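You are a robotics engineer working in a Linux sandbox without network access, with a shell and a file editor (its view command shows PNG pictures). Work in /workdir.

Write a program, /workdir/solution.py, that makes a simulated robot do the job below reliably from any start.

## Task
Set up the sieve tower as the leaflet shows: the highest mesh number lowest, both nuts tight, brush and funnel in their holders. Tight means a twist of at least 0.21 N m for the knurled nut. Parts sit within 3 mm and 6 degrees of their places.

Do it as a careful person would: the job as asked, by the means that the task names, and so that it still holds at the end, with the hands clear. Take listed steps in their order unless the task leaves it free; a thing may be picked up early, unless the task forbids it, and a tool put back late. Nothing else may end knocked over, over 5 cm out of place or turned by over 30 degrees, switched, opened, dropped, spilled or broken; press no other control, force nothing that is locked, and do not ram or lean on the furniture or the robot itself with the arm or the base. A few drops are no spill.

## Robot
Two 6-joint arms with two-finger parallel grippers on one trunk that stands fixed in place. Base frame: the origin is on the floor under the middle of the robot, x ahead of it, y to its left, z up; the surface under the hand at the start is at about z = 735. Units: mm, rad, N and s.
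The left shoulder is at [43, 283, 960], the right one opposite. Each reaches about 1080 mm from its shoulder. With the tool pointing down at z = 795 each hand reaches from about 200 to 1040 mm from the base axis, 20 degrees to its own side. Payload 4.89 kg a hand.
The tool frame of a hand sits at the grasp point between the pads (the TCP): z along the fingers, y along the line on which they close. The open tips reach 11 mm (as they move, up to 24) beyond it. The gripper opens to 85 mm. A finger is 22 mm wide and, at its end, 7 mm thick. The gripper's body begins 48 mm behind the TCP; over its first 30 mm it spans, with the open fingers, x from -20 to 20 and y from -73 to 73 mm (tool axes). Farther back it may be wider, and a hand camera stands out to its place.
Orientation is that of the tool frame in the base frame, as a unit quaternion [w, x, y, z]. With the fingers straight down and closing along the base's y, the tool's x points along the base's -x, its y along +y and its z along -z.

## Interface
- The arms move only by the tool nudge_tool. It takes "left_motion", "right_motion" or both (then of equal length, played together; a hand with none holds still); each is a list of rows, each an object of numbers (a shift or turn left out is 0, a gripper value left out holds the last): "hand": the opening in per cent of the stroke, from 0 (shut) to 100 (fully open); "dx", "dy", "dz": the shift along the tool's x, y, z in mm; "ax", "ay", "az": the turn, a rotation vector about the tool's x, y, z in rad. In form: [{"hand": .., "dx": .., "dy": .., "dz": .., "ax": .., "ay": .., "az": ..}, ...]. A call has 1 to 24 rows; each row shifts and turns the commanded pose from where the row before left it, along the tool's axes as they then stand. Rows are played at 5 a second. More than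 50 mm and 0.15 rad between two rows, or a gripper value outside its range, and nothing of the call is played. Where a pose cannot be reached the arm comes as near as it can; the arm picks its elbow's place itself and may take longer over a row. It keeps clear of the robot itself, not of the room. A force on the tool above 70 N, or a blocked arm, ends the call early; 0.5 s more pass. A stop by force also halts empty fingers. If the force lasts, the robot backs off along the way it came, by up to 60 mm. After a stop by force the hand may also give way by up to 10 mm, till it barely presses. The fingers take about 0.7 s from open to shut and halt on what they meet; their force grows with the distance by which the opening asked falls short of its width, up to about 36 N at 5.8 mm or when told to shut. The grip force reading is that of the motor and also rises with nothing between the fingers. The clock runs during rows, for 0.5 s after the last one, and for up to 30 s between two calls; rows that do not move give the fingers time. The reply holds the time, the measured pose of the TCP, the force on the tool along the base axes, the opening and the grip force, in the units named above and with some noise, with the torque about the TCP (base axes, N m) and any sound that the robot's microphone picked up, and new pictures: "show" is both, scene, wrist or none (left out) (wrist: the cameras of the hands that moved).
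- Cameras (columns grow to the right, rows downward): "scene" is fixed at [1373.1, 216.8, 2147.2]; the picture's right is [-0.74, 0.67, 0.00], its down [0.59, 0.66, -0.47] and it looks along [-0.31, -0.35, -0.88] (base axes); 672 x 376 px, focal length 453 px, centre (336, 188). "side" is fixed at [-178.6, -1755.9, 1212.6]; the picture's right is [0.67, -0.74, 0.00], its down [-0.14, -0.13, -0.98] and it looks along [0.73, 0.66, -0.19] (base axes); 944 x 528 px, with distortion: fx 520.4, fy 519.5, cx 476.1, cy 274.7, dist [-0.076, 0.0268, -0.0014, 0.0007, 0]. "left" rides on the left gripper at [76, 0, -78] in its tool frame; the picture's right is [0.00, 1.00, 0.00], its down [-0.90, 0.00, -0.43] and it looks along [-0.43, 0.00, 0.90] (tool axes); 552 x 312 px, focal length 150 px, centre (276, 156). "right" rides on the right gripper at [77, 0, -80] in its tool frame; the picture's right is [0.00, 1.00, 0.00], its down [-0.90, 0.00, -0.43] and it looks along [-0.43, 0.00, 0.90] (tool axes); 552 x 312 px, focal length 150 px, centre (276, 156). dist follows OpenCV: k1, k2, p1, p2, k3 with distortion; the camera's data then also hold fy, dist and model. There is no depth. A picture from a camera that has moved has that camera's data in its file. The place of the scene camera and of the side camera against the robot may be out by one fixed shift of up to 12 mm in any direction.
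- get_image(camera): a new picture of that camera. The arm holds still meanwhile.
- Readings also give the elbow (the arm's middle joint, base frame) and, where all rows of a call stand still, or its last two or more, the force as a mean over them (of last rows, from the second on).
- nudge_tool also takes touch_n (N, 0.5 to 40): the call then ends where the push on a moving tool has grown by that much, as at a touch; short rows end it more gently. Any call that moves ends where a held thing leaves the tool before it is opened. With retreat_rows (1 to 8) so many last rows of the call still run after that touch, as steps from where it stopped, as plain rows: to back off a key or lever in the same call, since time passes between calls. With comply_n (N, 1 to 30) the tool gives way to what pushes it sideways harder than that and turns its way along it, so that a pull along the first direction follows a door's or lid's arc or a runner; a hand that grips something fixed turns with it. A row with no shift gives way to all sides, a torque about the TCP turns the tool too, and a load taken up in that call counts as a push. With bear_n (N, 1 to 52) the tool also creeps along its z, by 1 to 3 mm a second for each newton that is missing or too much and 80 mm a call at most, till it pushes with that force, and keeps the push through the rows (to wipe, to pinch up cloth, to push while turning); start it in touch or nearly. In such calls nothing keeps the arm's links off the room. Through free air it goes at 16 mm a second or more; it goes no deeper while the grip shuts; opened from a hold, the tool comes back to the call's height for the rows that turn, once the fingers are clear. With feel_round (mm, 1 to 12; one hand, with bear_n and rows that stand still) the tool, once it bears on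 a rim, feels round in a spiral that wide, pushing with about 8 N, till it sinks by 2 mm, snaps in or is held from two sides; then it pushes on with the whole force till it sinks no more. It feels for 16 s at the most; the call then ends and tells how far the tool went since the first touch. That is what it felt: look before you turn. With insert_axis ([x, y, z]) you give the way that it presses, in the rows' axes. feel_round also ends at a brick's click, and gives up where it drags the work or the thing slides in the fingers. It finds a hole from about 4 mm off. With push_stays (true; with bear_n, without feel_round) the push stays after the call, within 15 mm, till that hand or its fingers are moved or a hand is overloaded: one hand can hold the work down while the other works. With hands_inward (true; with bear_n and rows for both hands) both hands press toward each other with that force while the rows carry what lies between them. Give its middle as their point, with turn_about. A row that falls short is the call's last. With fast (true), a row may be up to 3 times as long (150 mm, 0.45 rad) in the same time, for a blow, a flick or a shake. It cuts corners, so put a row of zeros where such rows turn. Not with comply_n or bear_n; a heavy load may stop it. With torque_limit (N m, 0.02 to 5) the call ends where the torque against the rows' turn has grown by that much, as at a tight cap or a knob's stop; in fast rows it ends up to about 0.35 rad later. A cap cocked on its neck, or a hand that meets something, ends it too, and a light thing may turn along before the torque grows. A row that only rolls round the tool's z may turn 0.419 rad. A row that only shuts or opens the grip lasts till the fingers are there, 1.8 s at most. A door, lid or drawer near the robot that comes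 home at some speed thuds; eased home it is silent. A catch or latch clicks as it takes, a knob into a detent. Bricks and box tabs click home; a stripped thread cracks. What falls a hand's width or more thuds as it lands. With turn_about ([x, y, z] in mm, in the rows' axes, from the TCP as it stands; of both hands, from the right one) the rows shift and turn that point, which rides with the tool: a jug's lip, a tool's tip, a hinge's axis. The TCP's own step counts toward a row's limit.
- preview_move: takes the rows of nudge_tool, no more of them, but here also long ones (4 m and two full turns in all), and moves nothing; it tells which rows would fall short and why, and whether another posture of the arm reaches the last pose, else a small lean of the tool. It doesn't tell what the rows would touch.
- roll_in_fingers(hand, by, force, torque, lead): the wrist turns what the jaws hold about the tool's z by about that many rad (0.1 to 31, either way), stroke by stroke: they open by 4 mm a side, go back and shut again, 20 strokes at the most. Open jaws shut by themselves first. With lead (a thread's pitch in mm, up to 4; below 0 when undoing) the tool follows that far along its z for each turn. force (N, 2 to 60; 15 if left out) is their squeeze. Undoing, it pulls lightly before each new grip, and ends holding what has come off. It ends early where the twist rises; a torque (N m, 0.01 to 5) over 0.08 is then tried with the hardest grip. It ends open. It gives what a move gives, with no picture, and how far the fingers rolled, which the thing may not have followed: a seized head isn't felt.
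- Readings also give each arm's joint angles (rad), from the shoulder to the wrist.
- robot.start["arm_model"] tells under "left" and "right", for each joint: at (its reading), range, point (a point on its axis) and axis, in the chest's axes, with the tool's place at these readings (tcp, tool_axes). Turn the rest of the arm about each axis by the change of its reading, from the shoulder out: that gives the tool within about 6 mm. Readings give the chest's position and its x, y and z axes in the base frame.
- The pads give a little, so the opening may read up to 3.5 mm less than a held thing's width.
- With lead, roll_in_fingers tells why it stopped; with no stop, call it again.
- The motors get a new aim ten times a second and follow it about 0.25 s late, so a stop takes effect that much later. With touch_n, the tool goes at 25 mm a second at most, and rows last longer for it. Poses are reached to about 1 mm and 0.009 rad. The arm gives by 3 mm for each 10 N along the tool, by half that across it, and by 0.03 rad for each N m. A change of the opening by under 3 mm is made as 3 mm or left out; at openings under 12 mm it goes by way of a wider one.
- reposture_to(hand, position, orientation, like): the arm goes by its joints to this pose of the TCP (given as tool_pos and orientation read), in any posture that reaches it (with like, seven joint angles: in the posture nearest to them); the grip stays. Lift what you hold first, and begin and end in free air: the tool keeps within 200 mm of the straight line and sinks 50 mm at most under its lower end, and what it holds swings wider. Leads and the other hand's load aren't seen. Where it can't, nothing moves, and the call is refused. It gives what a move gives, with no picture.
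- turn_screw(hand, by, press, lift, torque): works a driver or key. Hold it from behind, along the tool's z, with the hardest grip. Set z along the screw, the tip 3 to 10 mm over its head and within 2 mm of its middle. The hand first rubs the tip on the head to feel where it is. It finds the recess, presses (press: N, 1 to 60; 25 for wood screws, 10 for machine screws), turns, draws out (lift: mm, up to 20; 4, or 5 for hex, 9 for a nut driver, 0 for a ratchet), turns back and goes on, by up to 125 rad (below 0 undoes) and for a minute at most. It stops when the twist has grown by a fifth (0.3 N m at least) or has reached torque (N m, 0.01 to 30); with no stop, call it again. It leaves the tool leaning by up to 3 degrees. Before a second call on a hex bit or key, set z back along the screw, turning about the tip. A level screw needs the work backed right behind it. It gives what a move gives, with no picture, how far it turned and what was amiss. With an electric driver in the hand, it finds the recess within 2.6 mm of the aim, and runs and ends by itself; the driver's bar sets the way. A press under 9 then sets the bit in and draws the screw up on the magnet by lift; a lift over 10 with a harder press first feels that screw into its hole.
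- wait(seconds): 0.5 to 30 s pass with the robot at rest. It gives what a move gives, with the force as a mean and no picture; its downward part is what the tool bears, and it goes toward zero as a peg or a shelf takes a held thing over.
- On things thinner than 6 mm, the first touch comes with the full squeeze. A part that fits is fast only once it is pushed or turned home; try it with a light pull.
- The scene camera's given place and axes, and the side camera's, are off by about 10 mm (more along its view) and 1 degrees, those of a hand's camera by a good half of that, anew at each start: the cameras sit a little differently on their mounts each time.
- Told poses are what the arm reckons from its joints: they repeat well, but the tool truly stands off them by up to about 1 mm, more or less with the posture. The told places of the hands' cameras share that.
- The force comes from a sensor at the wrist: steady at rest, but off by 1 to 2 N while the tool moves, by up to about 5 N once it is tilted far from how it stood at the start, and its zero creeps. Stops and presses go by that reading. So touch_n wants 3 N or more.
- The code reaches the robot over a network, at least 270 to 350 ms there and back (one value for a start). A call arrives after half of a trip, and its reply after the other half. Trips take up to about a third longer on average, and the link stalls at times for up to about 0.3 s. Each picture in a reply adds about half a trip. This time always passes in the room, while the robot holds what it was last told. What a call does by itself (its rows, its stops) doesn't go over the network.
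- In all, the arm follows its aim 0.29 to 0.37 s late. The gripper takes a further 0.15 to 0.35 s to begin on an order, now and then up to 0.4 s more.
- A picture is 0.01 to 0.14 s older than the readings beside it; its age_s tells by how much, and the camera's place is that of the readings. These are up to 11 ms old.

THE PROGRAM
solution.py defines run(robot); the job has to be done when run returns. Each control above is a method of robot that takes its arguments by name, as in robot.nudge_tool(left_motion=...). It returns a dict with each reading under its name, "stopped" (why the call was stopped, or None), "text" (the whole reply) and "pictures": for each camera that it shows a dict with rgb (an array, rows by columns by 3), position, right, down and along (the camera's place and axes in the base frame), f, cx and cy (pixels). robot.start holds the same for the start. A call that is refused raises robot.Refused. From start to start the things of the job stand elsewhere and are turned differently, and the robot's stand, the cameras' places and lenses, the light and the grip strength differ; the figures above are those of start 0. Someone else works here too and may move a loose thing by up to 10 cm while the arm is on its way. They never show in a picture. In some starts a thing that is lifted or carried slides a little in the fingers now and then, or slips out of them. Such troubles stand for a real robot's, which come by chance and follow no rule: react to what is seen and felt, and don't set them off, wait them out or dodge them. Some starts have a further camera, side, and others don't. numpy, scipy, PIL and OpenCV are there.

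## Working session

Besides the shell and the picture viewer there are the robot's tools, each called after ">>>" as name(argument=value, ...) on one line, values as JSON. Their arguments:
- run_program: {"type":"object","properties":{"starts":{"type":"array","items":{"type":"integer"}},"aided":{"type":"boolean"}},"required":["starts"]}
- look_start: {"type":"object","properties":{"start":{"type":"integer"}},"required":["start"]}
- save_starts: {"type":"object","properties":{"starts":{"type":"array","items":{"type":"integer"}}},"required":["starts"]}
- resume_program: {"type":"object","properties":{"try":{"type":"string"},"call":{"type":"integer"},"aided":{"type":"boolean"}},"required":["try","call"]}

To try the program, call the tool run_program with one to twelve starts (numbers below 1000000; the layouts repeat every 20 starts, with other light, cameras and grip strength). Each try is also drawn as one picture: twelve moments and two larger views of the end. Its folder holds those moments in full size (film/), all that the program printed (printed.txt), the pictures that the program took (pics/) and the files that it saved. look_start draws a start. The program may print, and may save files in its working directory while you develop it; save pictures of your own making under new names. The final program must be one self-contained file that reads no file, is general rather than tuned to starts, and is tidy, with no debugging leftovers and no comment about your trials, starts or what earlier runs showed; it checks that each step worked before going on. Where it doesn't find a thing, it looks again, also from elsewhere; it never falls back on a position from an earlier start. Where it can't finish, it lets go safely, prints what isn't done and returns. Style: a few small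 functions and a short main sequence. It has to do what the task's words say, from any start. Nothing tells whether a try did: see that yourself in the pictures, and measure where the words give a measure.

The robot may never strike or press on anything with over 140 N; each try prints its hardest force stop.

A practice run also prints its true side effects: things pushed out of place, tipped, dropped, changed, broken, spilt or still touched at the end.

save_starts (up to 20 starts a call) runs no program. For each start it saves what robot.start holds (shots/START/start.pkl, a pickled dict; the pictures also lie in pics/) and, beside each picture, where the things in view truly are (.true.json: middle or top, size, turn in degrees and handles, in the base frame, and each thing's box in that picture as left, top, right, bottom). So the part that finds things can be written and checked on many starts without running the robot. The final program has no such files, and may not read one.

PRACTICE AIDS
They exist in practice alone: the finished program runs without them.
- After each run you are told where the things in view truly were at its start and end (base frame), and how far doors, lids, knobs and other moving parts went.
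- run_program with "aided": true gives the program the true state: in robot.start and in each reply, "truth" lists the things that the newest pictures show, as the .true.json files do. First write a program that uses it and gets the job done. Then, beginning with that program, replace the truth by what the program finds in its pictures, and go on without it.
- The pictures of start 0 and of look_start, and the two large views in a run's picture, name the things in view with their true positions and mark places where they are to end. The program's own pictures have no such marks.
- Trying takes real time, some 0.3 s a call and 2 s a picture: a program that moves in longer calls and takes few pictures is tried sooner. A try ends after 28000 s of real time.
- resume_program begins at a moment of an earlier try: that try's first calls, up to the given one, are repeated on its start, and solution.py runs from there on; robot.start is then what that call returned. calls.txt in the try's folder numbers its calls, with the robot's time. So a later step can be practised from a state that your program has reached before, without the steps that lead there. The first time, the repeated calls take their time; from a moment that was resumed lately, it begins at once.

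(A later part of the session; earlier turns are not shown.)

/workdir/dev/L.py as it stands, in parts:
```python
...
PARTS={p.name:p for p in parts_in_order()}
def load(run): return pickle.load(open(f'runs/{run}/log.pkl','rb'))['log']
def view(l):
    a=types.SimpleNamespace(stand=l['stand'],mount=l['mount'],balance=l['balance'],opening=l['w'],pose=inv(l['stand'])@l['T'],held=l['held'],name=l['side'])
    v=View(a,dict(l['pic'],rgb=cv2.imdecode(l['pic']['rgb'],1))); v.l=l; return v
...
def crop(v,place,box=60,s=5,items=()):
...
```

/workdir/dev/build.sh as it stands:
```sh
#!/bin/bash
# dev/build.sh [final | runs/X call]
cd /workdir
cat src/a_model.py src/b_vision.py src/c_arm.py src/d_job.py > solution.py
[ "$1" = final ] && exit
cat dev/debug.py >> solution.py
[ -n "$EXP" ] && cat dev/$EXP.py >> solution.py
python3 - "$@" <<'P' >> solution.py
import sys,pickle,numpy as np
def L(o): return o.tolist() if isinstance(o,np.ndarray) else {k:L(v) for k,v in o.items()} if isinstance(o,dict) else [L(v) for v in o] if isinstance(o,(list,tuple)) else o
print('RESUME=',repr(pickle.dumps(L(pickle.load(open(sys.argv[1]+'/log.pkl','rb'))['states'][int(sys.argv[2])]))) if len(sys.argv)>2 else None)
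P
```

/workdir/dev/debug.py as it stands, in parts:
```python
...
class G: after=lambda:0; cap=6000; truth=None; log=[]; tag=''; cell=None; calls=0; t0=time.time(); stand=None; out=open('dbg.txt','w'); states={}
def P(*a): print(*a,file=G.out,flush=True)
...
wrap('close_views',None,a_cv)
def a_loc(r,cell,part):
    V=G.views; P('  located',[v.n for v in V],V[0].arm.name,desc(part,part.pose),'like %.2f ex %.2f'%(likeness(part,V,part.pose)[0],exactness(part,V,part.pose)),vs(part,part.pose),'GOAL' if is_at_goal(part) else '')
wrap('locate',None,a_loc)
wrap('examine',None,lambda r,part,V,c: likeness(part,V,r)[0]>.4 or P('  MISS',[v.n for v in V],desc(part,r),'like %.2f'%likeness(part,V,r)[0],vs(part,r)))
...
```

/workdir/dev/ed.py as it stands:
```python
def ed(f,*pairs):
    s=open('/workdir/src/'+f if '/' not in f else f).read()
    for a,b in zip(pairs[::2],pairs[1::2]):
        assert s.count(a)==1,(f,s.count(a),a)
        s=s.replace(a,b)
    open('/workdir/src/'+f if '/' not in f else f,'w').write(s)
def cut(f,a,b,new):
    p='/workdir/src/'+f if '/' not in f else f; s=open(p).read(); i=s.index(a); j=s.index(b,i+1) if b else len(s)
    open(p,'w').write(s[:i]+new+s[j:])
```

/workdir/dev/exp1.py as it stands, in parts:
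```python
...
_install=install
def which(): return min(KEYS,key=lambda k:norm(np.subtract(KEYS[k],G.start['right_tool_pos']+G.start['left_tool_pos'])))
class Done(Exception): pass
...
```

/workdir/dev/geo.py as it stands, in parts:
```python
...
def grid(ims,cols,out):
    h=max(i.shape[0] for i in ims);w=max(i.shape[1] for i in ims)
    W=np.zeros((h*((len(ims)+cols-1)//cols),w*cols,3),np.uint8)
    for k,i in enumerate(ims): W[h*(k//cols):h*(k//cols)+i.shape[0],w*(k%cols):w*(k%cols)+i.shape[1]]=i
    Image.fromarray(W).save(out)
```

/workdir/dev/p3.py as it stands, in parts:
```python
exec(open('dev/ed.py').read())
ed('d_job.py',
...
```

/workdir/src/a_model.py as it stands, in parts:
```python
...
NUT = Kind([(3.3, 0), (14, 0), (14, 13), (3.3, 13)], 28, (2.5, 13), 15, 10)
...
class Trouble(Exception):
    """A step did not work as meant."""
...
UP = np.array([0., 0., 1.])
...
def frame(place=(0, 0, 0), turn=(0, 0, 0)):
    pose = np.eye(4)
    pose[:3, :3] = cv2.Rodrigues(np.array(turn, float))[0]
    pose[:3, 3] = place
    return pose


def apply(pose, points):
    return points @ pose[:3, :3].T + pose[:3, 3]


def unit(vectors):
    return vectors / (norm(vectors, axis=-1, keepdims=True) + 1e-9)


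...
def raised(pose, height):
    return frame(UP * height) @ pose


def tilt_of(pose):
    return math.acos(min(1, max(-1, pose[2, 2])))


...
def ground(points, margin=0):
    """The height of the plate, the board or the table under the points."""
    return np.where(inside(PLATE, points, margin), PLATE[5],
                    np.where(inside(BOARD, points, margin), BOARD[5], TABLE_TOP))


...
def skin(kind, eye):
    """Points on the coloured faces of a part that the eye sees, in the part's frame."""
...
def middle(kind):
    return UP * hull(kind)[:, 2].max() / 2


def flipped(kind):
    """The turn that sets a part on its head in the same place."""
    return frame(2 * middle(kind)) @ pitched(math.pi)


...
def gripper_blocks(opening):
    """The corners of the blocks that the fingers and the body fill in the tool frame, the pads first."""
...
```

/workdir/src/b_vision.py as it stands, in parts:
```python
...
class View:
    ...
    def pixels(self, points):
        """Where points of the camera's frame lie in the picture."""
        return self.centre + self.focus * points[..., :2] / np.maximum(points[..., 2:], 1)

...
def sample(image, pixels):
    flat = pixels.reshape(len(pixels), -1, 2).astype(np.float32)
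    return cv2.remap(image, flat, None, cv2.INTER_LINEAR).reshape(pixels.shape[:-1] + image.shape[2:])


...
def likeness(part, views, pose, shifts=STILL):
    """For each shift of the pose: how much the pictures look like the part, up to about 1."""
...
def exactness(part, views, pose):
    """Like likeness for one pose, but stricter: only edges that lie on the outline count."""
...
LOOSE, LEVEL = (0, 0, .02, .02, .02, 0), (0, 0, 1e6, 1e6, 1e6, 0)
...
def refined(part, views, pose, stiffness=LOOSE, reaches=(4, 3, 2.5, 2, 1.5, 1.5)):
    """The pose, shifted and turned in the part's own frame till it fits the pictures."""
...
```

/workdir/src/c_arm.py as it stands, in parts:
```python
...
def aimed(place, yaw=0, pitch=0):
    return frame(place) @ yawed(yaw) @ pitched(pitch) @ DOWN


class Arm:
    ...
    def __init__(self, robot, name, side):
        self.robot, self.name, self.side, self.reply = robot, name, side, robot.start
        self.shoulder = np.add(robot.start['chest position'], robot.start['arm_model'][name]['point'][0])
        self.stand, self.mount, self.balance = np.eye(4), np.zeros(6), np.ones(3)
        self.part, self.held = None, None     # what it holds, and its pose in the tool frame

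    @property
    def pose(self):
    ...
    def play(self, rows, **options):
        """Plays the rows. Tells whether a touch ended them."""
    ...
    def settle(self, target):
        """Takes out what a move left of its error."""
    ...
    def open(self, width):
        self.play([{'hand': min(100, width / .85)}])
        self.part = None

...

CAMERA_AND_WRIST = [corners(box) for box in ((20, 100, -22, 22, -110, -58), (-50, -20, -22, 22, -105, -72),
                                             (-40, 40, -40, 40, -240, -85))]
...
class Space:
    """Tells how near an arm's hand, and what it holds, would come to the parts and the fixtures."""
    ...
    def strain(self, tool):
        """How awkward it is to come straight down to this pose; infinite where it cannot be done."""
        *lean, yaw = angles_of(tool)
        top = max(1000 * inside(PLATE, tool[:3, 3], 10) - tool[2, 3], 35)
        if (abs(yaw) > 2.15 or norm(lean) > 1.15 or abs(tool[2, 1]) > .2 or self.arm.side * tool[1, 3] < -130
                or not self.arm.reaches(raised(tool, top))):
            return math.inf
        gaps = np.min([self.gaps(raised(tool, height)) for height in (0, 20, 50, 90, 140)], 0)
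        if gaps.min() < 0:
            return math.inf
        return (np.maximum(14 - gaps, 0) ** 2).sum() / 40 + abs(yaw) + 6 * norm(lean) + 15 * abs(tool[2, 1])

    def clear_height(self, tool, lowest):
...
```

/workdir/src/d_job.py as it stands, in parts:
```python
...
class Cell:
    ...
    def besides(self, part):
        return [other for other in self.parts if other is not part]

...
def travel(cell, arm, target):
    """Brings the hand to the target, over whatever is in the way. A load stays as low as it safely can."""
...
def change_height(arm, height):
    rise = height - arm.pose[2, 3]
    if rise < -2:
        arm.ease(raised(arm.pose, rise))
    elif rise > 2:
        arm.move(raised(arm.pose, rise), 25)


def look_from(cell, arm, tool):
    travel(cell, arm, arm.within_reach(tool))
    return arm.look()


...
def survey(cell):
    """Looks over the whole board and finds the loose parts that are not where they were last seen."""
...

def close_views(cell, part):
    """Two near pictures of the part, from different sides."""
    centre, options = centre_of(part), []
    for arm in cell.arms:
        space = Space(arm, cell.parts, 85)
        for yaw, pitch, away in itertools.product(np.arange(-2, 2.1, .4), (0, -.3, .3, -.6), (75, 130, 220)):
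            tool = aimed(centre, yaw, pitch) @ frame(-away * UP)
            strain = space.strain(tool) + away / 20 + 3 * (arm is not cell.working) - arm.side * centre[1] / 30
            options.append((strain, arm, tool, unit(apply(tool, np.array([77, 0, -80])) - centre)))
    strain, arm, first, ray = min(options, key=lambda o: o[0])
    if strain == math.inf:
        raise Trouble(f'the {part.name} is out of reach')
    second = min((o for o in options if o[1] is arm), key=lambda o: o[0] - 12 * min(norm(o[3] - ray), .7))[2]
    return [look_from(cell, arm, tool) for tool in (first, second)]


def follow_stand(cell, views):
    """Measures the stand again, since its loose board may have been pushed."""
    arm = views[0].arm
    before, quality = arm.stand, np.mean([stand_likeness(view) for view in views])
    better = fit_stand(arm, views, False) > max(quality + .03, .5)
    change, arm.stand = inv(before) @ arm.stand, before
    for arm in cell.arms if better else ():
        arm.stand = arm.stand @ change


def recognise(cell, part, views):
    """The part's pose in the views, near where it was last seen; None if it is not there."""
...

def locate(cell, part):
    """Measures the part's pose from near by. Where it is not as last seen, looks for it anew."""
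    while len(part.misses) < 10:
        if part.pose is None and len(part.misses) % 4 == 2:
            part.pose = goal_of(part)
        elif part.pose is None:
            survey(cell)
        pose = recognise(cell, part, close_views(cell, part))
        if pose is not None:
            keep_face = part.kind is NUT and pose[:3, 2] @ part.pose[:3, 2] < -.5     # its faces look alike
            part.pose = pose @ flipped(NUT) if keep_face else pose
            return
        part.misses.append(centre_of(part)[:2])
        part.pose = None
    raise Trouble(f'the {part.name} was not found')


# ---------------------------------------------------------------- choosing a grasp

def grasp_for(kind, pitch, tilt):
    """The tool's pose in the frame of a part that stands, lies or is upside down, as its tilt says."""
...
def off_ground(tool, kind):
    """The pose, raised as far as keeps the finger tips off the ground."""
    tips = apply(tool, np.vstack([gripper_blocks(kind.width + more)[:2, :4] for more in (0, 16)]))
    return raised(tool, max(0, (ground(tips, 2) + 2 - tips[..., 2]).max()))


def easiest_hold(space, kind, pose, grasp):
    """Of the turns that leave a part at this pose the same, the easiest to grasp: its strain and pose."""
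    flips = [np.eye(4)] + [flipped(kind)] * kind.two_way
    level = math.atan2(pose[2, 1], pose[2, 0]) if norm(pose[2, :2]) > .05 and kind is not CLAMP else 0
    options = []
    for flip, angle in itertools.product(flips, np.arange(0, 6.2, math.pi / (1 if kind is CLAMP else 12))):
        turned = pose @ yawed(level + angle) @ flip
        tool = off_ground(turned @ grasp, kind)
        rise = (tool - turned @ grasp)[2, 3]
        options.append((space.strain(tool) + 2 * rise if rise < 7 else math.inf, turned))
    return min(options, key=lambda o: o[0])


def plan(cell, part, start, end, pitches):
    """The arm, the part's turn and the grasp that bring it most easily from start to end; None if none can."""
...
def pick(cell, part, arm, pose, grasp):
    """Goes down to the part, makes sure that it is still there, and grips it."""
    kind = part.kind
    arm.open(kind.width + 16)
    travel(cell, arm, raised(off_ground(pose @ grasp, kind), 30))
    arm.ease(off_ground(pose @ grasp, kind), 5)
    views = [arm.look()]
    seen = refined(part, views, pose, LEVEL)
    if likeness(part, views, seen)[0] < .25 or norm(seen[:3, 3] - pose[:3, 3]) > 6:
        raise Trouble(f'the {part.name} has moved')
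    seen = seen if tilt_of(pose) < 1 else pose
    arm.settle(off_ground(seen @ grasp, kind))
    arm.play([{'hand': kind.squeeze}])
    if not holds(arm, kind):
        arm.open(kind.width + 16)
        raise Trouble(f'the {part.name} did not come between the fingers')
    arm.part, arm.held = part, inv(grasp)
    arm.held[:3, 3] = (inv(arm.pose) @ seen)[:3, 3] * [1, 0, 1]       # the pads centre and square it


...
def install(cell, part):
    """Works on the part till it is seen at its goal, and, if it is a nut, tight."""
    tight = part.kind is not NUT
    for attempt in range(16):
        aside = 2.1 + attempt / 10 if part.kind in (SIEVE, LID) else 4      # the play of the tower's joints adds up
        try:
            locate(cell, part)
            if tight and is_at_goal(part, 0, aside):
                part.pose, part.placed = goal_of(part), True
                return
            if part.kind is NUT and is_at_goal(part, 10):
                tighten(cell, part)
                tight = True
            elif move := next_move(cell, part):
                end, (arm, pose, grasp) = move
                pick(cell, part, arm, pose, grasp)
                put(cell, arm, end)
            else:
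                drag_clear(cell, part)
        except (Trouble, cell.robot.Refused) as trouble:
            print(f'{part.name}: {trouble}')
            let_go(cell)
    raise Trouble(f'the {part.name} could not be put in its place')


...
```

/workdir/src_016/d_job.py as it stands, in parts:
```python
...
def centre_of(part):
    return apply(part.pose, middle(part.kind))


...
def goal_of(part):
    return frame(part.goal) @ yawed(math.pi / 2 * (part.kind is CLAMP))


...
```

```bash
cd /workdir; for s in 16 7 4 13 3 9; do echo "#### $s"; sed -n '/^== /,$p' runs/017_start$s/dbg.txt | tr -s ' ' | sed 's/; the commanded pose is now the measured one//; s/<run_path>.Trouble//' | cut -c1-200 | head -$([ $s = 13 ] && echo 26 || echo 24); done
```

```text
#### 16
== clamp bar call 103 clock 178 real 228
 located [27, 28] right [-220.1 -234.3 740. ] tilt 0 like 0.89 ex 0.77 err [0.3 1.1 0.7] truetilt 0 
 plan NONE
 DRAGGED [-238.1 -234.3 740. ] tilt 0
 located [29, 30] right [-236.2 -233.5 740. ] tilt 0 like 0.87 ex 0.77 err [0.1 0.8 0.7] truetilt 0 
 plan right to [ 0. 0. 913.] angles [ 0. -0. 88.4]
 picked 31 w 24.0 shift [-0.7 -0.5 -0. ] err [-0.6 0.4 0.7] truetilt 0
 hold 32 w 24.0 change [0. 0. 0. 0. 0. 0.] err [ 0.6 -0.2 3.2] truetilt 0 angles [ 0.3 0. 90.3]
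 STOP 159 stopped in row 2 (right hand): it sank and bears again, or is held from two sides
 seated touches 4 [16.4 16.3 2.2 2.2] [ 0.6 -0.9 2.2] F [-0.6, 1.0, 0.5]
 located [33, 34] right [ 0.4 -0.9 918.3] tilt 0 like 0.72 ex 0.74 err [-0.5 -0.3 1. ] truetilt 0 GOAL
== funnel call 167 clock 352 real 393
 located [35, 36] right [ -31.5 -160.3 780. ] tilt 0 like 0.65 ex 0.51 err [-0.2 1.3 0.7] truetilt 0 
 plan right to [-56. -66. 763.] angles [ 0.1 -28.6 0.1]
 picked 37 w 43.2 shift [-0.4 -0.6 0. ] err [-0.5 0.8 0.7] truetilt 0
 hold 38 w 43.2 change [0. 0. 0. 0. 0. 0.] err [-0.9 0.7 0.5] truetilt 1 angles [ 0. -28.2 0.1]
 seated touches 1 [-0.1] [ 0.4 -0.1 -0.1] F [-0.2, 0.6, 0.8]
 located [39, 40] right [-56. -65.7 796.5] tilt 2 like 0.57 ex 0.58 err [0.2 0.8 1.2] truetilt 0 GOAL
END calls 223 clock 460 real 490 pics 41 undone ['catch pan', 'sieve 325', 'sieve 200', 'sieve 150', 'sieve 100', 'sieve 80', 'sieve 60', 'sieve 40', 'lid', 'right buffer', 'left buffer', 'right nut',
#### 7
== right nut call 104 clock 183 real 225
 located [27, 28] right [-152.9 -368.8 753.5] tilt 0 like 0.86 ex 0.79 err [-0.8 -0.4 0.9] truetilt 0 
 plan right to [ 0. -70. 935.] angles [-0. 0. 0.3]
 picked 29 w 25.9 shift [ 0.4 0.2 -0. ] err [-0.3 -0.2 0.9] truetilt 0
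 hold 30 w 25.9 change [0. 0. 0. 0. 0. 0.] err [-0.2 0.7 -0.2] truetilt 0 angles [-0.1 0.1 0.3]
 seated touches 1 [7.3] [0.5 0.7 7.3] F [1.7, 0.0, -0.2]
 EXP after seat 7.3
 EXP after press 7.3 [1.2, -0.1, 0.5]
 STOP 144 stopped in row 2 (right hand): it sank and bears again, or is held from two sides
 EXP after feel 7.1 stopped in row 2 (right hand): it sank and bears again, or is held from two sides [1.3, 0.9, 1.6]
 EXP after press 7.1
 EXP truth [{'name': 'knurled nut', 'centre': [476.0, 28.0, 949.0], 'size': [28.0, 28.0, 13.0], 'yaw': 22.0, 'tilt': 0, 'foot_top_z': [943.0, 956.0]}, {'name': 'knurled nut', 'centre': [260.0, -208.0,
== left nut call 148 clock 301 real 342
 located [32, 33] right [-215.1 -305.4 747.5] tilt 90 like 0.63 ex 0.67 err [ 0.1 0.1 -0.1] truetilt 90 
 plan right to [-143. -3. 756.] angles [-4. 32.8 6.9]
 picked 34 w 25.9 shift [-0. 0.2 -0. ] err [ 0. 0.4 -0.1] truetilt 90
 located [35, 36] right [-146.6 -6.2 753.5] tilt 0 like 0.75 ex 0.66 err [-1.2 0.2 0.9] truetilt 180 
 plan right to [ 0. 70. 935.] angles [-0. 0. 30.2]
 TROUBLE 195 : the left nut has moved [-146.8 -6.4 773.1] w 44.3
 located [38, 39] right [-146.6 -6.2 753.5] tilt 0 like 0.78 ex 0.66 err [-1.3 0.2 0.9] truetilt 180 
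 plan right to [ 0. 70. 935.] angles [-0. 0. 30.2]
 TROUBLE 210 : the left nut has moved [-146.5 -5.6 772.9] w 44.3
 located [41, 42] right [-146.7 -6.5 753.5] tilt 0 like 0.76 ex 0.65 err [-1.4 -0.1 0.9] truetilt 180 
 plan right to [ 0. 70. 935.] angles [-0. 0. 30.3]
#### 4
== right nut call 103 clock 173 real 232
 located [27, 28] right [-161.2 -278.1 753.5] tilt 0 like 0.86 ex 0.74 err [0.9 0.6 0.8] truetilt 0 
 plan right to [ 0. -70. 935.] angles [ 0. -0. 0.4]
 picked 29 w 28.1 shift [-0.2 -0.4 -0. ] err [0.7 0.1 0.8] truetilt 0
 hold 30 w 27.6 change [0. 0. 0. 0. 0. 0.] err [ 0.7 -0.1 0.6] truetilt 1 angles [ 0.3 0.2 -0.2]
 seated touches 1 [7.8] [-0.1 -0.7 7.8] F [0.2, -0.2, 0.2]
 EXP after seat 7.8
 EXP after press 7.9 [0.3, 0.2, 0.2]
 STOP 143 stopped in row 2 (right hand): it sank and bears again, or is held from two sides
 EXP after feel 6.7 stopped in row 2 (right hand): it sank and bears again, or is held from two sides [1.1, -2.8, 1.1]
 EXP after press 6.7
 EXP truth [{'name': 'knurled nut', 'centre': [557.0, -302.0, 753.0], 'size': [28.0, 28.0, 13.0], 'yaw': 133.0, 'tilt': 0, 'foot_top_z': [747.0, 760.0]}, {'name': 'knurled nut', 'centre': [526.0, -24.
END calls 149 clock 293 real 354 pics 32 undone ['catch pan', 'sieve 325', 'sieve 200', 'sieve 150', 'sieve 100', 'sieve 80', 'sieve 60', 'sieve 40', 'lid', 'clamp bar', 'right buffer', 'left buffer',
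#### 13
== clamp bar call 103 clock 175 real 221
 located [27, 28] right [ 54.9 -292.7 752. ] tilt 0 like 0.88 ex 0.65 err [-0.3 0.1 0.1] truetilt 0 
 plan right to [-140. -45. 747.] angles [-34.4 0.4 89.3]
 picked 29 w 23.9 shift [ 1.2 -0.2 -0. ] err [ 0.9 -0.1 0.1] truetilt 0
 located [30, 31] right [-139.4 -45.4 752. ] tilt 0 like 0.84 ex 0.65 err [-0.3 -0.3 0.1] truetilt 0 
 plan right to [ 0. 0. 913.] angles [ 0. 0. 89.7]
 picked 32 w 23.9 shift [ 0.9 -0. 0. ] err [ 0.6 -0.4 0.1] truetilt 0
 hold 33 w 23.9 change [0. 0. 0. 0. 0. 0.] err [ 0.3 -0.5 -0.6] truetilt 0 angles [ 0.2 -0. 89.7]
 seated touches 1 [0.3] [-0.4 0.1 0.3] F [-0.6, 0.2, 1.1]
 located [34, 35] right [ -0.4 -0. 918.1] tilt 0 like 0.70 ex 0.70 err [-0.2 -0.2 0.2] truetilt 0 GOAL
== right buffer call 182 clock 366 real 392
 located [36, 37] right [ -40.7 -321.9 753. ] tilt 0 like 0.83 ex 0.77 err [0. 0. 0.1] truetilt 0 
 plan right to [-140. 0. 747.] angles [ 0.1 -11.5 0.3]
 picked 38 w 18.4 shift [ 0.2 -0.7 -0. ] err [ 0.3 -0.7 0.1] truetilt 0
 located [39, 40] right [-141.6 -0.7 753. ] tilt 0 like 0.75 ex 0.70 err [0.5 0.3 0.1] truetilt 0 
 plan right to [ 0. -70. 923.] angles [ 0. -0. 0.3]
 picked 41 w 18.4 shift [ 0. -0.6 0. ] err [ 0.6 -0.3 0.1] truetilt 0
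 hold 42 w 18.4 change [0. 0. 0. 0. 0. 0.] err [ 0. 0.9 -0.1] truetilt 1 angles [ 0.2 0.2 90. ]
 seated touches 1 [0.2] [-0.1 0.2 0.2] F [-0.1, 0.3, 1.2]
 located [43, 44] right [ -0.2 -70.2 929.6] tilt 0 like 0.65 ex 0.54 err [-0.1 0.6 0.7] truetilt 0 GOAL
== left buffer call 255 clock 516 real 527
 located [45, 46] right [-211.7 -245.1 746. ] tilt 94 like 0.54 ex 0.49 err [1.1 0.1 1.1] truetilt 90 
 plan right to [-143.9 0. 754.1] angles [ 1.3 36.2 -2.1]
 TROUBLE 277 : something is in the way [-202.4 -245.2 764.5] w 37.6
 located [47, 48] right [-211.4 -245.1 745.9] tilt 93 like 0.53 ex 0.55 err [ 1.4 -0. 1. ] truetilt 90 
 plan right to [-143.9 0. 754.1] angles [-1.7 36.1 2.6]
#### 3
== catch pan call 102 clock 173 real 234
 located [27, 28] left [-139. 128. 759.5] tilt 0 like 0.78 ex 0.64 err [-0.1 -0.2 0.9] truetilt 0 
 plan left to [ 0. 0. 763.5] angles [ 0. -0. -0.2]
 picked 29 w 57.5 shift [-0.2 -0.2 -0. ] err [-0.3 -0.4 0.8] truetilt 0
 hold 30 w 57.5 change [0. 0. 0. 0. 0. 0.] err [-0.3 -0.3 0. ] truetilt 0 angles [ 0.1 -0.3 -45. ]
 seated touches 1 [0.6] [-0.5 -0.3 0.6] F [0.3, -0.7, 0.2]
 located [31, 32] left [ -0.3 -0.2 776.4] tilt 1 like 0.72 ex 0.70 err [-0.6 -0.5 0.8] truetilt 0 GOAL
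== sieve 325 call 149 clock 303 real 351
 located [33, 34] left [ 25. 252.4 757. ] tilt 0 like 0.86 ex 0.65 err [0. 0. 0.4] truetilt 0 
 plan left to [ 0. 0. 783.5] angles [-0. -0. -1.2]
 picked 35 w 58.8 shift [-0.1 0. 0. ] err [-0.1 0.1 0.4] truetilt 0
 hold 36 w 58.8 change [0. 0. 0. 0. 0. 0.] err [-0.2 0.1 0. ] truetilt 1 angles [-0.2 0.4 45.1]
 seated touches 1 [0.4] [0.5 0.4 0.4] F [0.1, -1.1, 0.8]
 located [37, 38] left [ 0.2 0.5 794. ] tilt 1 like 0.76 ex 0.65 err [-0.1 0.2 0.4] truetilt 0 GOAL
== funnel call 202 clock 405 real 439
 located [39, 40] right [ 56.3 -152.3 780. ] tilt 0 like 0.68 ex 0.52 err [-0.8 -0.7 0.5] truetilt 0 
 plan right to [-56. -66. 763.] angles [ 20.4 -20.1 45.4]
 picked 41 w 43.5 shift [0.4 0.6 0. ] err [-0.2 -0. 0.5] truetilt 0
 hold 42 w 42.2 change [ 1.1 0. -5.6 0. -0.3 0. ] err [-1.6 0.6 3. ] truetilt 0 angles [ -0.2 -28.8 0.2]
 seated touches 2 [31.7 3. ] [ 0.1 -0. 3. ] F [-1.4, 0.7, 0.3]
 located [43, 44] right [-55.9 -66.1 795.7] tilt 1 like 0.62 ex 0.52 err [ 1.2 -0.4 0.2] truetilt 0 GOAL
END calls 262 clock 527 real 553 pics 45 undone ['sieve 200', 'sieve 150', 'sieve 100', 'sieve 80', 'sieve 60', 'sieve 40', 'lid', 'clamp bar', 'right buffer', 'left buffer', 'right nut', 'left nut', 
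#### 9
== clamp bar call 103 clock 173 real 227
 located [27, 28] right [ 81.6 -353.2 751.6] tilt 1 like 0.87 ex 0.80 err [-0.9 0.8 -0.4] truetilt 0 
 plan right to [ 0. 0. 913.] angles [ 0.6 0.3 -77.2]
 picked 29 w 24.0 shift [0.6 0.7 0. ] err [-0.3 1.5 -0.3] truetilt 0
 hold 30 w 24.0 change [0. 0. 0. 0. 0. 0.] err [-0.5 0.6 -0.7] truetilt 1 angles [-0.2 0. 89.9]
 seated touches 1 [-0.3] [ 0.6 -0.2 -0.3] F [-0.3, 0.2, 1.5]
 located [31, 32] right [ 0.3 -0.4 918.6] tilt 0 like 0.67 ex 0.68 err [-1. 0.3 0.6] truetilt 0 GOAL
== funnel call 154 clock 304 real 344
 located [33, 34] right [ -71.6 -150.3 780. ] tilt 0 like 0.69 ex 0.40 err [-0.6 0.3 0. ] truetilt 0 
 plan right to [-56. -66. 763.] angles [ 0.1 -28.6 0.2]
 picked 35 w 43.5 shift [-0.4 -0.3 0. ] err [-1.1 0.1 0. ] truetilt 0
 hold 36 w 43.5 change [0. 0. 0. 0. 0. 0.] err [-1.1 0.9 0.4] truetilt 1 angles [ 0.1 -28.8 0.2]
 seated touches 1 [-0.] [-0.9 -0.1 -0. ] F [0.6, 0.6, -0.1]
 located [37, 38] right [-55.9 -65.7 795.6] tilt 1 like 0.54 ex 0.52 err [-1. 0.9 -0.4] truetilt 0 GOAL
END calls 210 clock 402 real 426 pics 39 undone ['catch pan', 'sieve 325', 'sieve 200', 'sieve 150', 'sieve 100', 'sieve 80', 'sieve 60', 'sieve 40', 'lid', 'right buffer', 'left buffer', 'right nut',
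```

```bash
cd /workdir; cat > dev/u9.py <<'E'
exec(open('dev/L.py').read())
L=load('017_start7'); ims=[]; part=PARTS['left nut']; pose=frame((-146.6,-6.2,747))
for n in (35,36,37):
    v=view(L[n]); seen=refined(part,[v],pose,LEVEL); print(n,seen[:3,3],likeness(part,[v],seen),likeness(part,[v],pose),exactness(part,[v],seen))
    ims.append(crop(v,(-146,-6,753),90,4,[(NUT,pose),(NUT,seen)]))
hsv=cv2.cvtColor(v.rgb*v.arm.balance.astype(np.float32),cv2.COLOR_RGB2HSV); px=v.pixels(apply(inv(v.pose)@pose,skin(NUT,(inv(pose)@v.pose)[:3,3]))); print(sample(hsv,px)[::3].round(2).tolist())
ims.append(cv2.resize((v.rgb*255).astype(np.uint8),(360,204)))
L=load('017_start13'); part=PARTS['left buffer']
for n in (45,46,[n for n,l in enumerate(L) if l['tag']=='pick' and l['part']=='left buffer'][0]):
    v=view(L[n]); ims.append(crop(v,(-212,-245,746),90,4))
ims.append(cv2.resize((v.rgb*255).astype(np.uint8),(360,204)))
grid(ims,4,'v/a.png')
E
OMP_NUM_THREADS=1 python3 dev/u9.py; grep -A4 "== left buffer" runs/016_start13/dbg.txt | cut -c1-150; grep "TROUBLE\|plan" runs/017_start13/dbg.txt | tail -12 | tr -s ' '| cut -c1-130; grep -n -i "nudge" runs/017_start13/calls.txt | sed -n '245,250p' | cut -c1-250
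```

```text
35 [-146.45   -6.71  747.  ] [0.79] [0.77] 0.6744006867538933
36 [-146.69   -6.01  747.  ] [0.74] [0.74] 0.7127666711145784
37 [-144.22   -7.38  747.  ] [0.01] [0.] 0.08110242394835053
[[224.85000610351562, 0.12999999523162842, 0.20000000298023224], [231.36000061035156, 0.12999999523162842, 0.20000000298023224], [220.13999938964844, 0.11999999731779099, 0.25999999046325684], [227.33999633789062, 0.11999999731779099, 0.23000000417232513], [223.72999572753906, 0.10999999940395355, 0.23999999463558197], [226.8000030517578, 0.15000000596046448, 0.2800000011920929]]
== left buffer call 781 clock 1552 real 1807
  located [102, 103] right [-211.8 -244.9  745. ] tilt 89 like 0.54 ex 0.52 err [1.2 0.3 0.3] truetilt 90 
  plan right to [-143.9    0.   754.1] angles [-0.6 31.9  1.1]
  picked 104 w 18.7 shift [ 0.1 -0.2 -3.5] err [ 1.3  0.1 -3.2] truetilt 90
  located [105, 106] right [-150.3   -0.8  753. ] tilt 0 like 0.76 ex 0.70 err [-0.2  0.4  0.4] truetilt 180 
 plan right to [-143.9 0. 754.1] angles [-1.2 35.9 2. ]
 TROUBLE 417 <run_path>.Trouble: something is in the way [-202.1 -244.7 764.8] w 37.6
 plan right to [-143.9 0. 754.1] angles [ 1.5 38.3 -2.2]
 TROUBLE 432 <run_path>.Trouble: the left buffer has moved [-201.6 -245.3 764.3] w 37.6
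 plan right to [-143.9 0. 754.1] angles [-1.1 35.6 1.8]
 TROUBLE 446 <run_path>.Trouble: something is in the way [-202.2 -244.4 764.9] w 37.6
 plan right to [-143.9 0. 754.1] angles [ 1. 38.3 -1.5]
 TROUBLE 460 <run_path>.Trouble: something is in the way [-201.6 -245. 763.7] w 37.6
 plan right to [-143.9 0. 754.1] angles [-1.6 36.4 2.5]
 TROUBLE 474 <run_path>.Trouble: something is in the way [-201.6 -244.7 765.1] w 37.6
 plan right to [-143.9 0. 754.1] angles [ 1.2 38.3 -1.8]
 TROUBLE 488 <run_path>.Trouble: something is in the way [-201.6 -245.3 764. ] w 38.0
294:294 611.2 s nudge_tool
296:296 613.2 s nudge_tool
297:297 618.2 s nudge_tool
298:298 621.5 s nudge_tool
300:300 623.6 s nudge_tool
301:301 625.2 s nudge_tool
```

View /workdir/v/a.png

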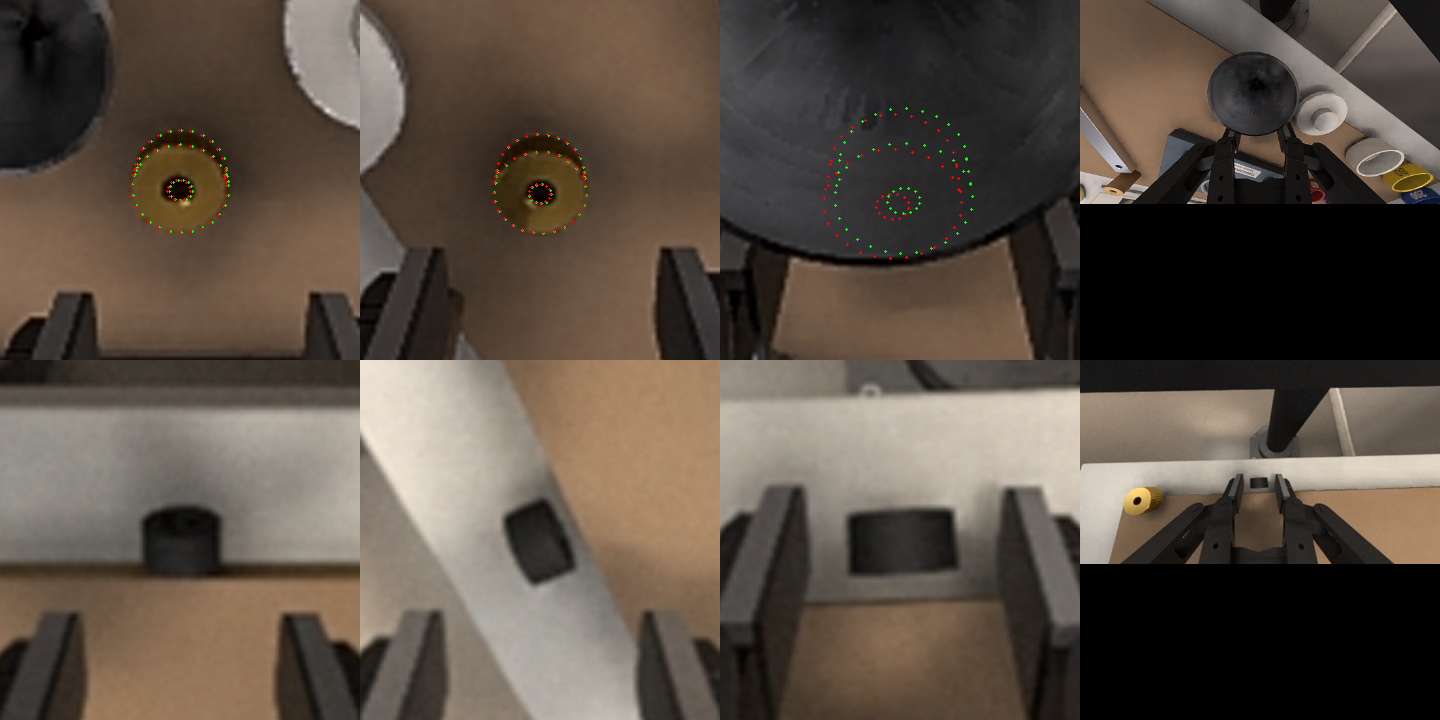

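```bash
cd /workdir
cat > dev/p4.py <<'E'
exec(open('dev/ed.py').read())
ed('c_arm.py',
"        self.part, self.held = None, None     # what it holds, and its pose in the tool frame\n",
"        self.part, self.held = None, None     # what it holds, and its pose in the tool frame\n        self.failures = []                    # the tool's poses at which the present step went wrong\n",
'''        return (np.maximum(14 - gaps, 0) ** 2).sum() / 40 + abs(yaw) + 6 * norm(lean) + 15 * abs(tool[2, 1])
''','''        repeats = sum(norm((tool - old)[:2, 3]) < 25 and norm((tool - old)[:3, :3]) < .5 for old in self.arm.failures)
        return ((np.maximum(14 - gaps, 0) ** 2).sum() / 40 + abs(yaw) + 6 * norm(lean) + 15 * abs(tool[2, 1])
                + 8 * repeats)

    def cover(self, tool, place):
        """How much taller things stand in the way when the hand's camera looks at the place."""
        rays = self.points[self.points[:, 2] > place[2] + 25] - place
        return max(0, 20 - norm(np.cross(rays, unit(apply(tool, CAMERA) - place)), axis=1).min(initial=20)) / 2
''',
"CAMERA_AND_WRIST = [","CAMERA = np.array([77, 0, -80])\nCAMERA_AND_WRIST = [")
cut('d_job.py','def close_views(','def follow_stand','''def close_views(cell, part):
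    """Two near pictures of the part, from different sides."""
    centre, options = centre_of(part), []
    for arm in cell.arms:
        space, others = Space(arm, cell.parts, 85), Space(arm, cell.besides(part), 85)
        for yaw, pitch, away in itertools.product(np.arange(-2, 2.1, .4), (0, -.3, .3, -.6), (75, 130, 220)):
            tool = aimed(centre, yaw, pitch) @ frame(-away * UP)
            strain = (space.strain(tool) + others.cover(tool, centre) + away / 20
                      + 3 * (arm is not cell.working) - arm.side * centre[1] / 30)
            options.append((strain, arm, tool, unit(apply(tool, CAMERA) - centre)))
    strain, arm, first, ray = min(options, key=lambda o: o[0])
    if strain == math.inf:
        return []
    second = min((o for o in options if o[1] is arm), key=lambda o: o[0] - 12 * min(norm(o[3] - ray), .7))[2]
    return [look_from(cell, arm, tool) for tool in (first, second)]


''')
cut('d_job.py','def locate(','# ---------------------------------------------------------------- choosing a grasp','''def locate(cell, part):
    """Measures the part's pose from near by. Where it is not as last seen, looks for it anew."""
    for attempt in range(9):
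        if part.pose is None and attempt % 4 == 2:
            part.pose = goal_of(part)
        elif part.pose is None:
            survey(cell)
        views = close_views(cell, part)
        pose = recognise(cell, part, views) if views else None
        if pose is not None:
            keep_face = part.kind is NUT and pose[:3, 2] @ part.pose[:3, 2] < -.5     # its faces look alike
            part.pose, part.misses = pose @ flipped(NUT) if keep_face else pose, []
            return True
        cell.working.failures.append(cell.working.pose)
        part.misses.append(centre_of(part)[:2])
        part.pose = None
    return False


''')
ed('d_job.py',
'''    tips = apply(tool, np.vstack([gripper_blocks(kind.width + more)[:2, :4] for more in (0, 16)]))
    return raised(tool, max(0, (ground(tips, 2) + 2 - tips[..., 2]).max()))
''','''    tips = np.vstack([gripper_blocks(kind.width + more)[:2, :4] for more in (0, 16)])
    pads = apply(tool, np.array([tips - UP * back for back in range(0, 30, 4)]))
    return raised(tool, max(0, (ground(pads, 2) + 2 - pads[..., 2]).max()))
''',
'raised as far as keeps the finger tips off the ground','raised as far as keeps the fingers off the ground',
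'''        options.append((space.strain(tool) + 2 * rise if rise < 7 else math.inf, turned))
''','''        strain = space.strain(tool) + space.cover(tool, apply(pose, middle(kind))) if rise < 7 else math.inf
        options.append((strain + 2 * rise, turned))
''',
'''    if likeness(part, views, seen)[0] < .25 or norm(seen[:3, 3] - pose[:3, 3]) > 6:
        raise Trouble(f'the {part.name} has moved')
    seen = seen if tilt_of(pose) < 1 else pose
''','''    there = likeness(part, views, seen)[0] > .25 and norm(seen[:3, 3] - pose[:3, 3]) < 6
    if not there and len(arm.failures) < 4:
        raise Trouble(f'the {part.name} is not seen between the fingers')
    seen = seen if there and tilt_of(pose) < 1 else pose
''',
'''    for attempt in range(16):
''','''    for arm in cell.arms:
        arm.failures = []
    for attempt in range(16):
''',
'''            locate(cell, part)
''','''            if not locate(cell, part):
                break
''',
'''            print(f'{part.name}: {trouble}')
''','''            print(f'{part.name}: {trouble}')
            cell.working.failures.append(cell.working.pose)
''',
"    raise Trouble(f'the {part.name} could not be put in its place')","    raise Trouble(f'the {part.name} ' + ('was not found' if part.pose is None else 'could not be put in its place'))")
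ed('dev/debug.py',"def a_loc(r,cell,part):\n","def a_loc(r,cell,part):\n    if not r: return\n")
E
python3 dev/p4.py
python3 - <<'E'
import pickle,re
K={s:(lambda d:list(d['right_tool_pos'])+list(d['left_tool_pos']))(pickle.load(open(f'/workdir/shots/{s}/start.pkl','rb'))) for s in range(20)}
open('/workdir/dev/which.py','w').write(f'''
KEYS={K!r}
def which(): return min(KEYS,key=lambda k:norm(np.subtract(KEYS[k],G.start['right_tool_pos']+G.start['left_tool_pos'])))
''')
E
cat dev/which.py > dev/exp2.py; cat >> dev/exp2.py <<'E'
# after the job: measure each nut's twist again
def recheck():
    cell=G.cell
    for nut in cell.parts:
        if nut.kind is NUT and nut.placed:
            pose=goal_of(nut); way=plan(cell,nut,pose,pose,(0,))
            if not way: P('  RECHECK no way'); continue
            arm,pose,grasp=way; arm.open(42); travel(cell,arm,pose@grasp); arm.settle(pose@grasp); arm.play([{'hand':0}]); out=[]
            for k in range(8):
                arm.play([{'az':.02},{},{}]); m=arm.reply[arm.name+'_moment'][2]; out.append(m)
                if abs(m)>.24: break
            P('  RECHECK',nut.name,out); arm.open(42); change_height(arm,1010)
G.after=recheck
E
EXP=exp2 dev/build.sh; export OMP_NUM_THREADS=1; python3 dev/t6.py 7 1 14 2>&1 | cut -c1-900 & python3 dev/t6.py 13 17 11 2>&1 | cut -c1-900; wait
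```

```text
13 [526.  98.] 9 catch pan l(0,0|0)>(0,45|5); 325 l(0,0|1)>(0,45|7); 200 l(0,0|1)>(0,45|7); 150 l(0,0|1)>(0,45|6); 100 l(0,0|0)>(0,45|6); 80 l(3,-90|2)>(23,-0|3) l(0,-0|1)>(0,45|6); 60 l(0,0|1)>(0,45|3); 40 l(0,0|1)>(0,45|3); lid r(0,0|0)>(0,45|2); clamp bar r(34,89|13)>(34,90|12) l(0,90|8)>(0,90|4); right buffer r(11,0|8)>(11,-0|8) l(0,-0|6)>(0,90|5); left buffer r(33,-0|10)>(17,-90|13) r(6,90|3)>(34,-0|10) l(0,-0|6)>(0,90|5); right nut r(0,0|3)>(0,0|1); left nut r(0,45|4)>(0,0|1); funnel r(29,60|4)>(29,0|3); brush r(29,0|7)>(29,0|7)
17 [526.  48.] 8 catch pan r(0,45|1)>(0,45|5); 325 l(0,0|1)>(0,45|7); 200 l(0,0|1)>(0,45|7); 150 l(0,0|1)>(0,45|6); 100 l(0,0|1)>(0,45|6); 80 l(0,0|0)>(0,45|6); 60 l(0,0|1)>(0,45|3); 40 l(0,0|1)>(0,45|3); lid r(0,0|0)>(0,45|2); clamp bar r(0,-77|7)>(0,90|4); right buffer r(0,0|3)>(0,90|5); left buffer r(0,-0|6)>(50,-90|29) r(6,90|3)>(34,-0|10) l(0,-0|6)>(0,90|5); right nut r(23,-15|10)>(23,45|9) l(0,-0|5)>(0,0|1); left nut r(0,0|6)>(0,0|1); funnel r(29,60|4)>(29,0|3); brush r(29,0|7)>(29,0|7)
11 [826.  48.] 8 catch pan l(0,0|0)>(0,45|5); 325 l(11,-45|2)>(11,-0|2) l(0,-0|1)>(0,45|7); 200 l(0,0|1)>(0,45|7); 150 l(0,0|1)>(0,45|6); 100 l(0,0|1)>(0,45|6); 80 l(11,45|2)>(11,-0|2) l(0,-0|1)>(0,45|6); 60 l(0,0|1)>(0,45|3); 40 l(0,0|1)>(0,45|3); lid r(11,0|1)>(11,45|4); clamp bar r(0,77|7)>(0,90|8) l(0,90|8)>(0,90|4); right buffer r(0,30|9)>(0,90|5); left buffer r(0,30|9)>(0,-0|6) l(0,-0|6)>(0,90|5); right nut r(0,-15|6)>(0,0|1); left nut r(9,-0|1)>(34,75|11) l(0,-0|5)>(0,0|1); funnel r(29,60|4)>(29,0|3); brush r(29,0|7)>(29,0|7)
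7 [476.  98.] 12 catch pan l(0,0|0)>(0,45|5); 325 l(0,0|1)>(0,45|7); 200 l(34,-15|4)>(34,90|10) r(0,-0|1)>(0,45|7); 150 l(0,0|1)>(0,45|6); 100 l(0,0|1)>(0,45|6); 80 l(34,0|5)>(34,90|10) r(0,-0|1)>(0,45|6); 60 l(0,0|1)>(0,45|3); 40 l(0,0|1)>(0,45|3); lid l(0,45|1)>(0,45|2); clamp bar r(0,24|7)>(0,90|4); right buffer r(0,0|3)>(0,90|5); left buffer r(11,45|9)>(11,-105|9) l(0,-120|8)>(0,90|5); right nut r(0,0|6)>(0,0|1); left nut r(0,-0|4)>(51,97|24) r(20,80|8)>(57,105|14) l(0,-120|7)>(0,0|1); funnel r(29,0|3)>(29,0|3); brush r(29,0|7)>(29,0|7)
1 [726.  48.] 11 catch pan l(0,0|0)>(0,45|5); 325 l(11,30|2)>(11,-0|2) r(0,-0|1)>(0,45|7); 200 l(0,0|1)>(0,45|7); 150 l(0,0|1)>(0,45|6); 100 l(0,0|2)>(0,45|6); 80 l(23,-0|2)>(0,-0|1) r(0,-0|1)>(0,45|6); 60 l(0,0|1)>(0,45|3); 40 l(0,0|1)>(0,45|3); lid l(0,0|0)>(0,45|2); clamp bar r(0,87|8)>(0,90|4); right buffer r(0,0|6)>(0,90|5); left buffer r(11,-120|14)>(11,-0|8) l(0,-0|6)>(0,90|5); right nut r(0,30|7)>(0,0|1); left nut r(0,0|6)>(0,0|1); funnel r(29,60|4)>(29,0|3); brush r(29,0|7)>(29,0|7)
14 [526.  48.] 9 catch pan l(0,-30|1)>(0,45|5); 325 l(0,0|1)>(0,45|7); 200 l(0,0|1)>(0,45|7); 150 l(0,0|1)>(0,45|6); 100 l(0,0|1)>(0,45|6); 80 l(0,0|0)>(0,45|6); 60 l(0,0|1)>(0,45|3); 40 l(0,0|1)>(0,45|3); lid r(20,-0|2)>(0,-0|0) l(0,-0|0)>(0,45|2); clamp bar r(0,3|6)>(0,90|4); right buffer r(0,90|5)>(0,90|5); left buffer r(0,0|6)>(0,90|5); right nut r(0,-15|6)>(0,0|1); left nut r(3,-0|0)>(34,75|11) l(0,-0|5)>(0,0|1); funnel r(29,45|4)>(29,0|3); brush r(29,0|7)>(29,0|7)
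```

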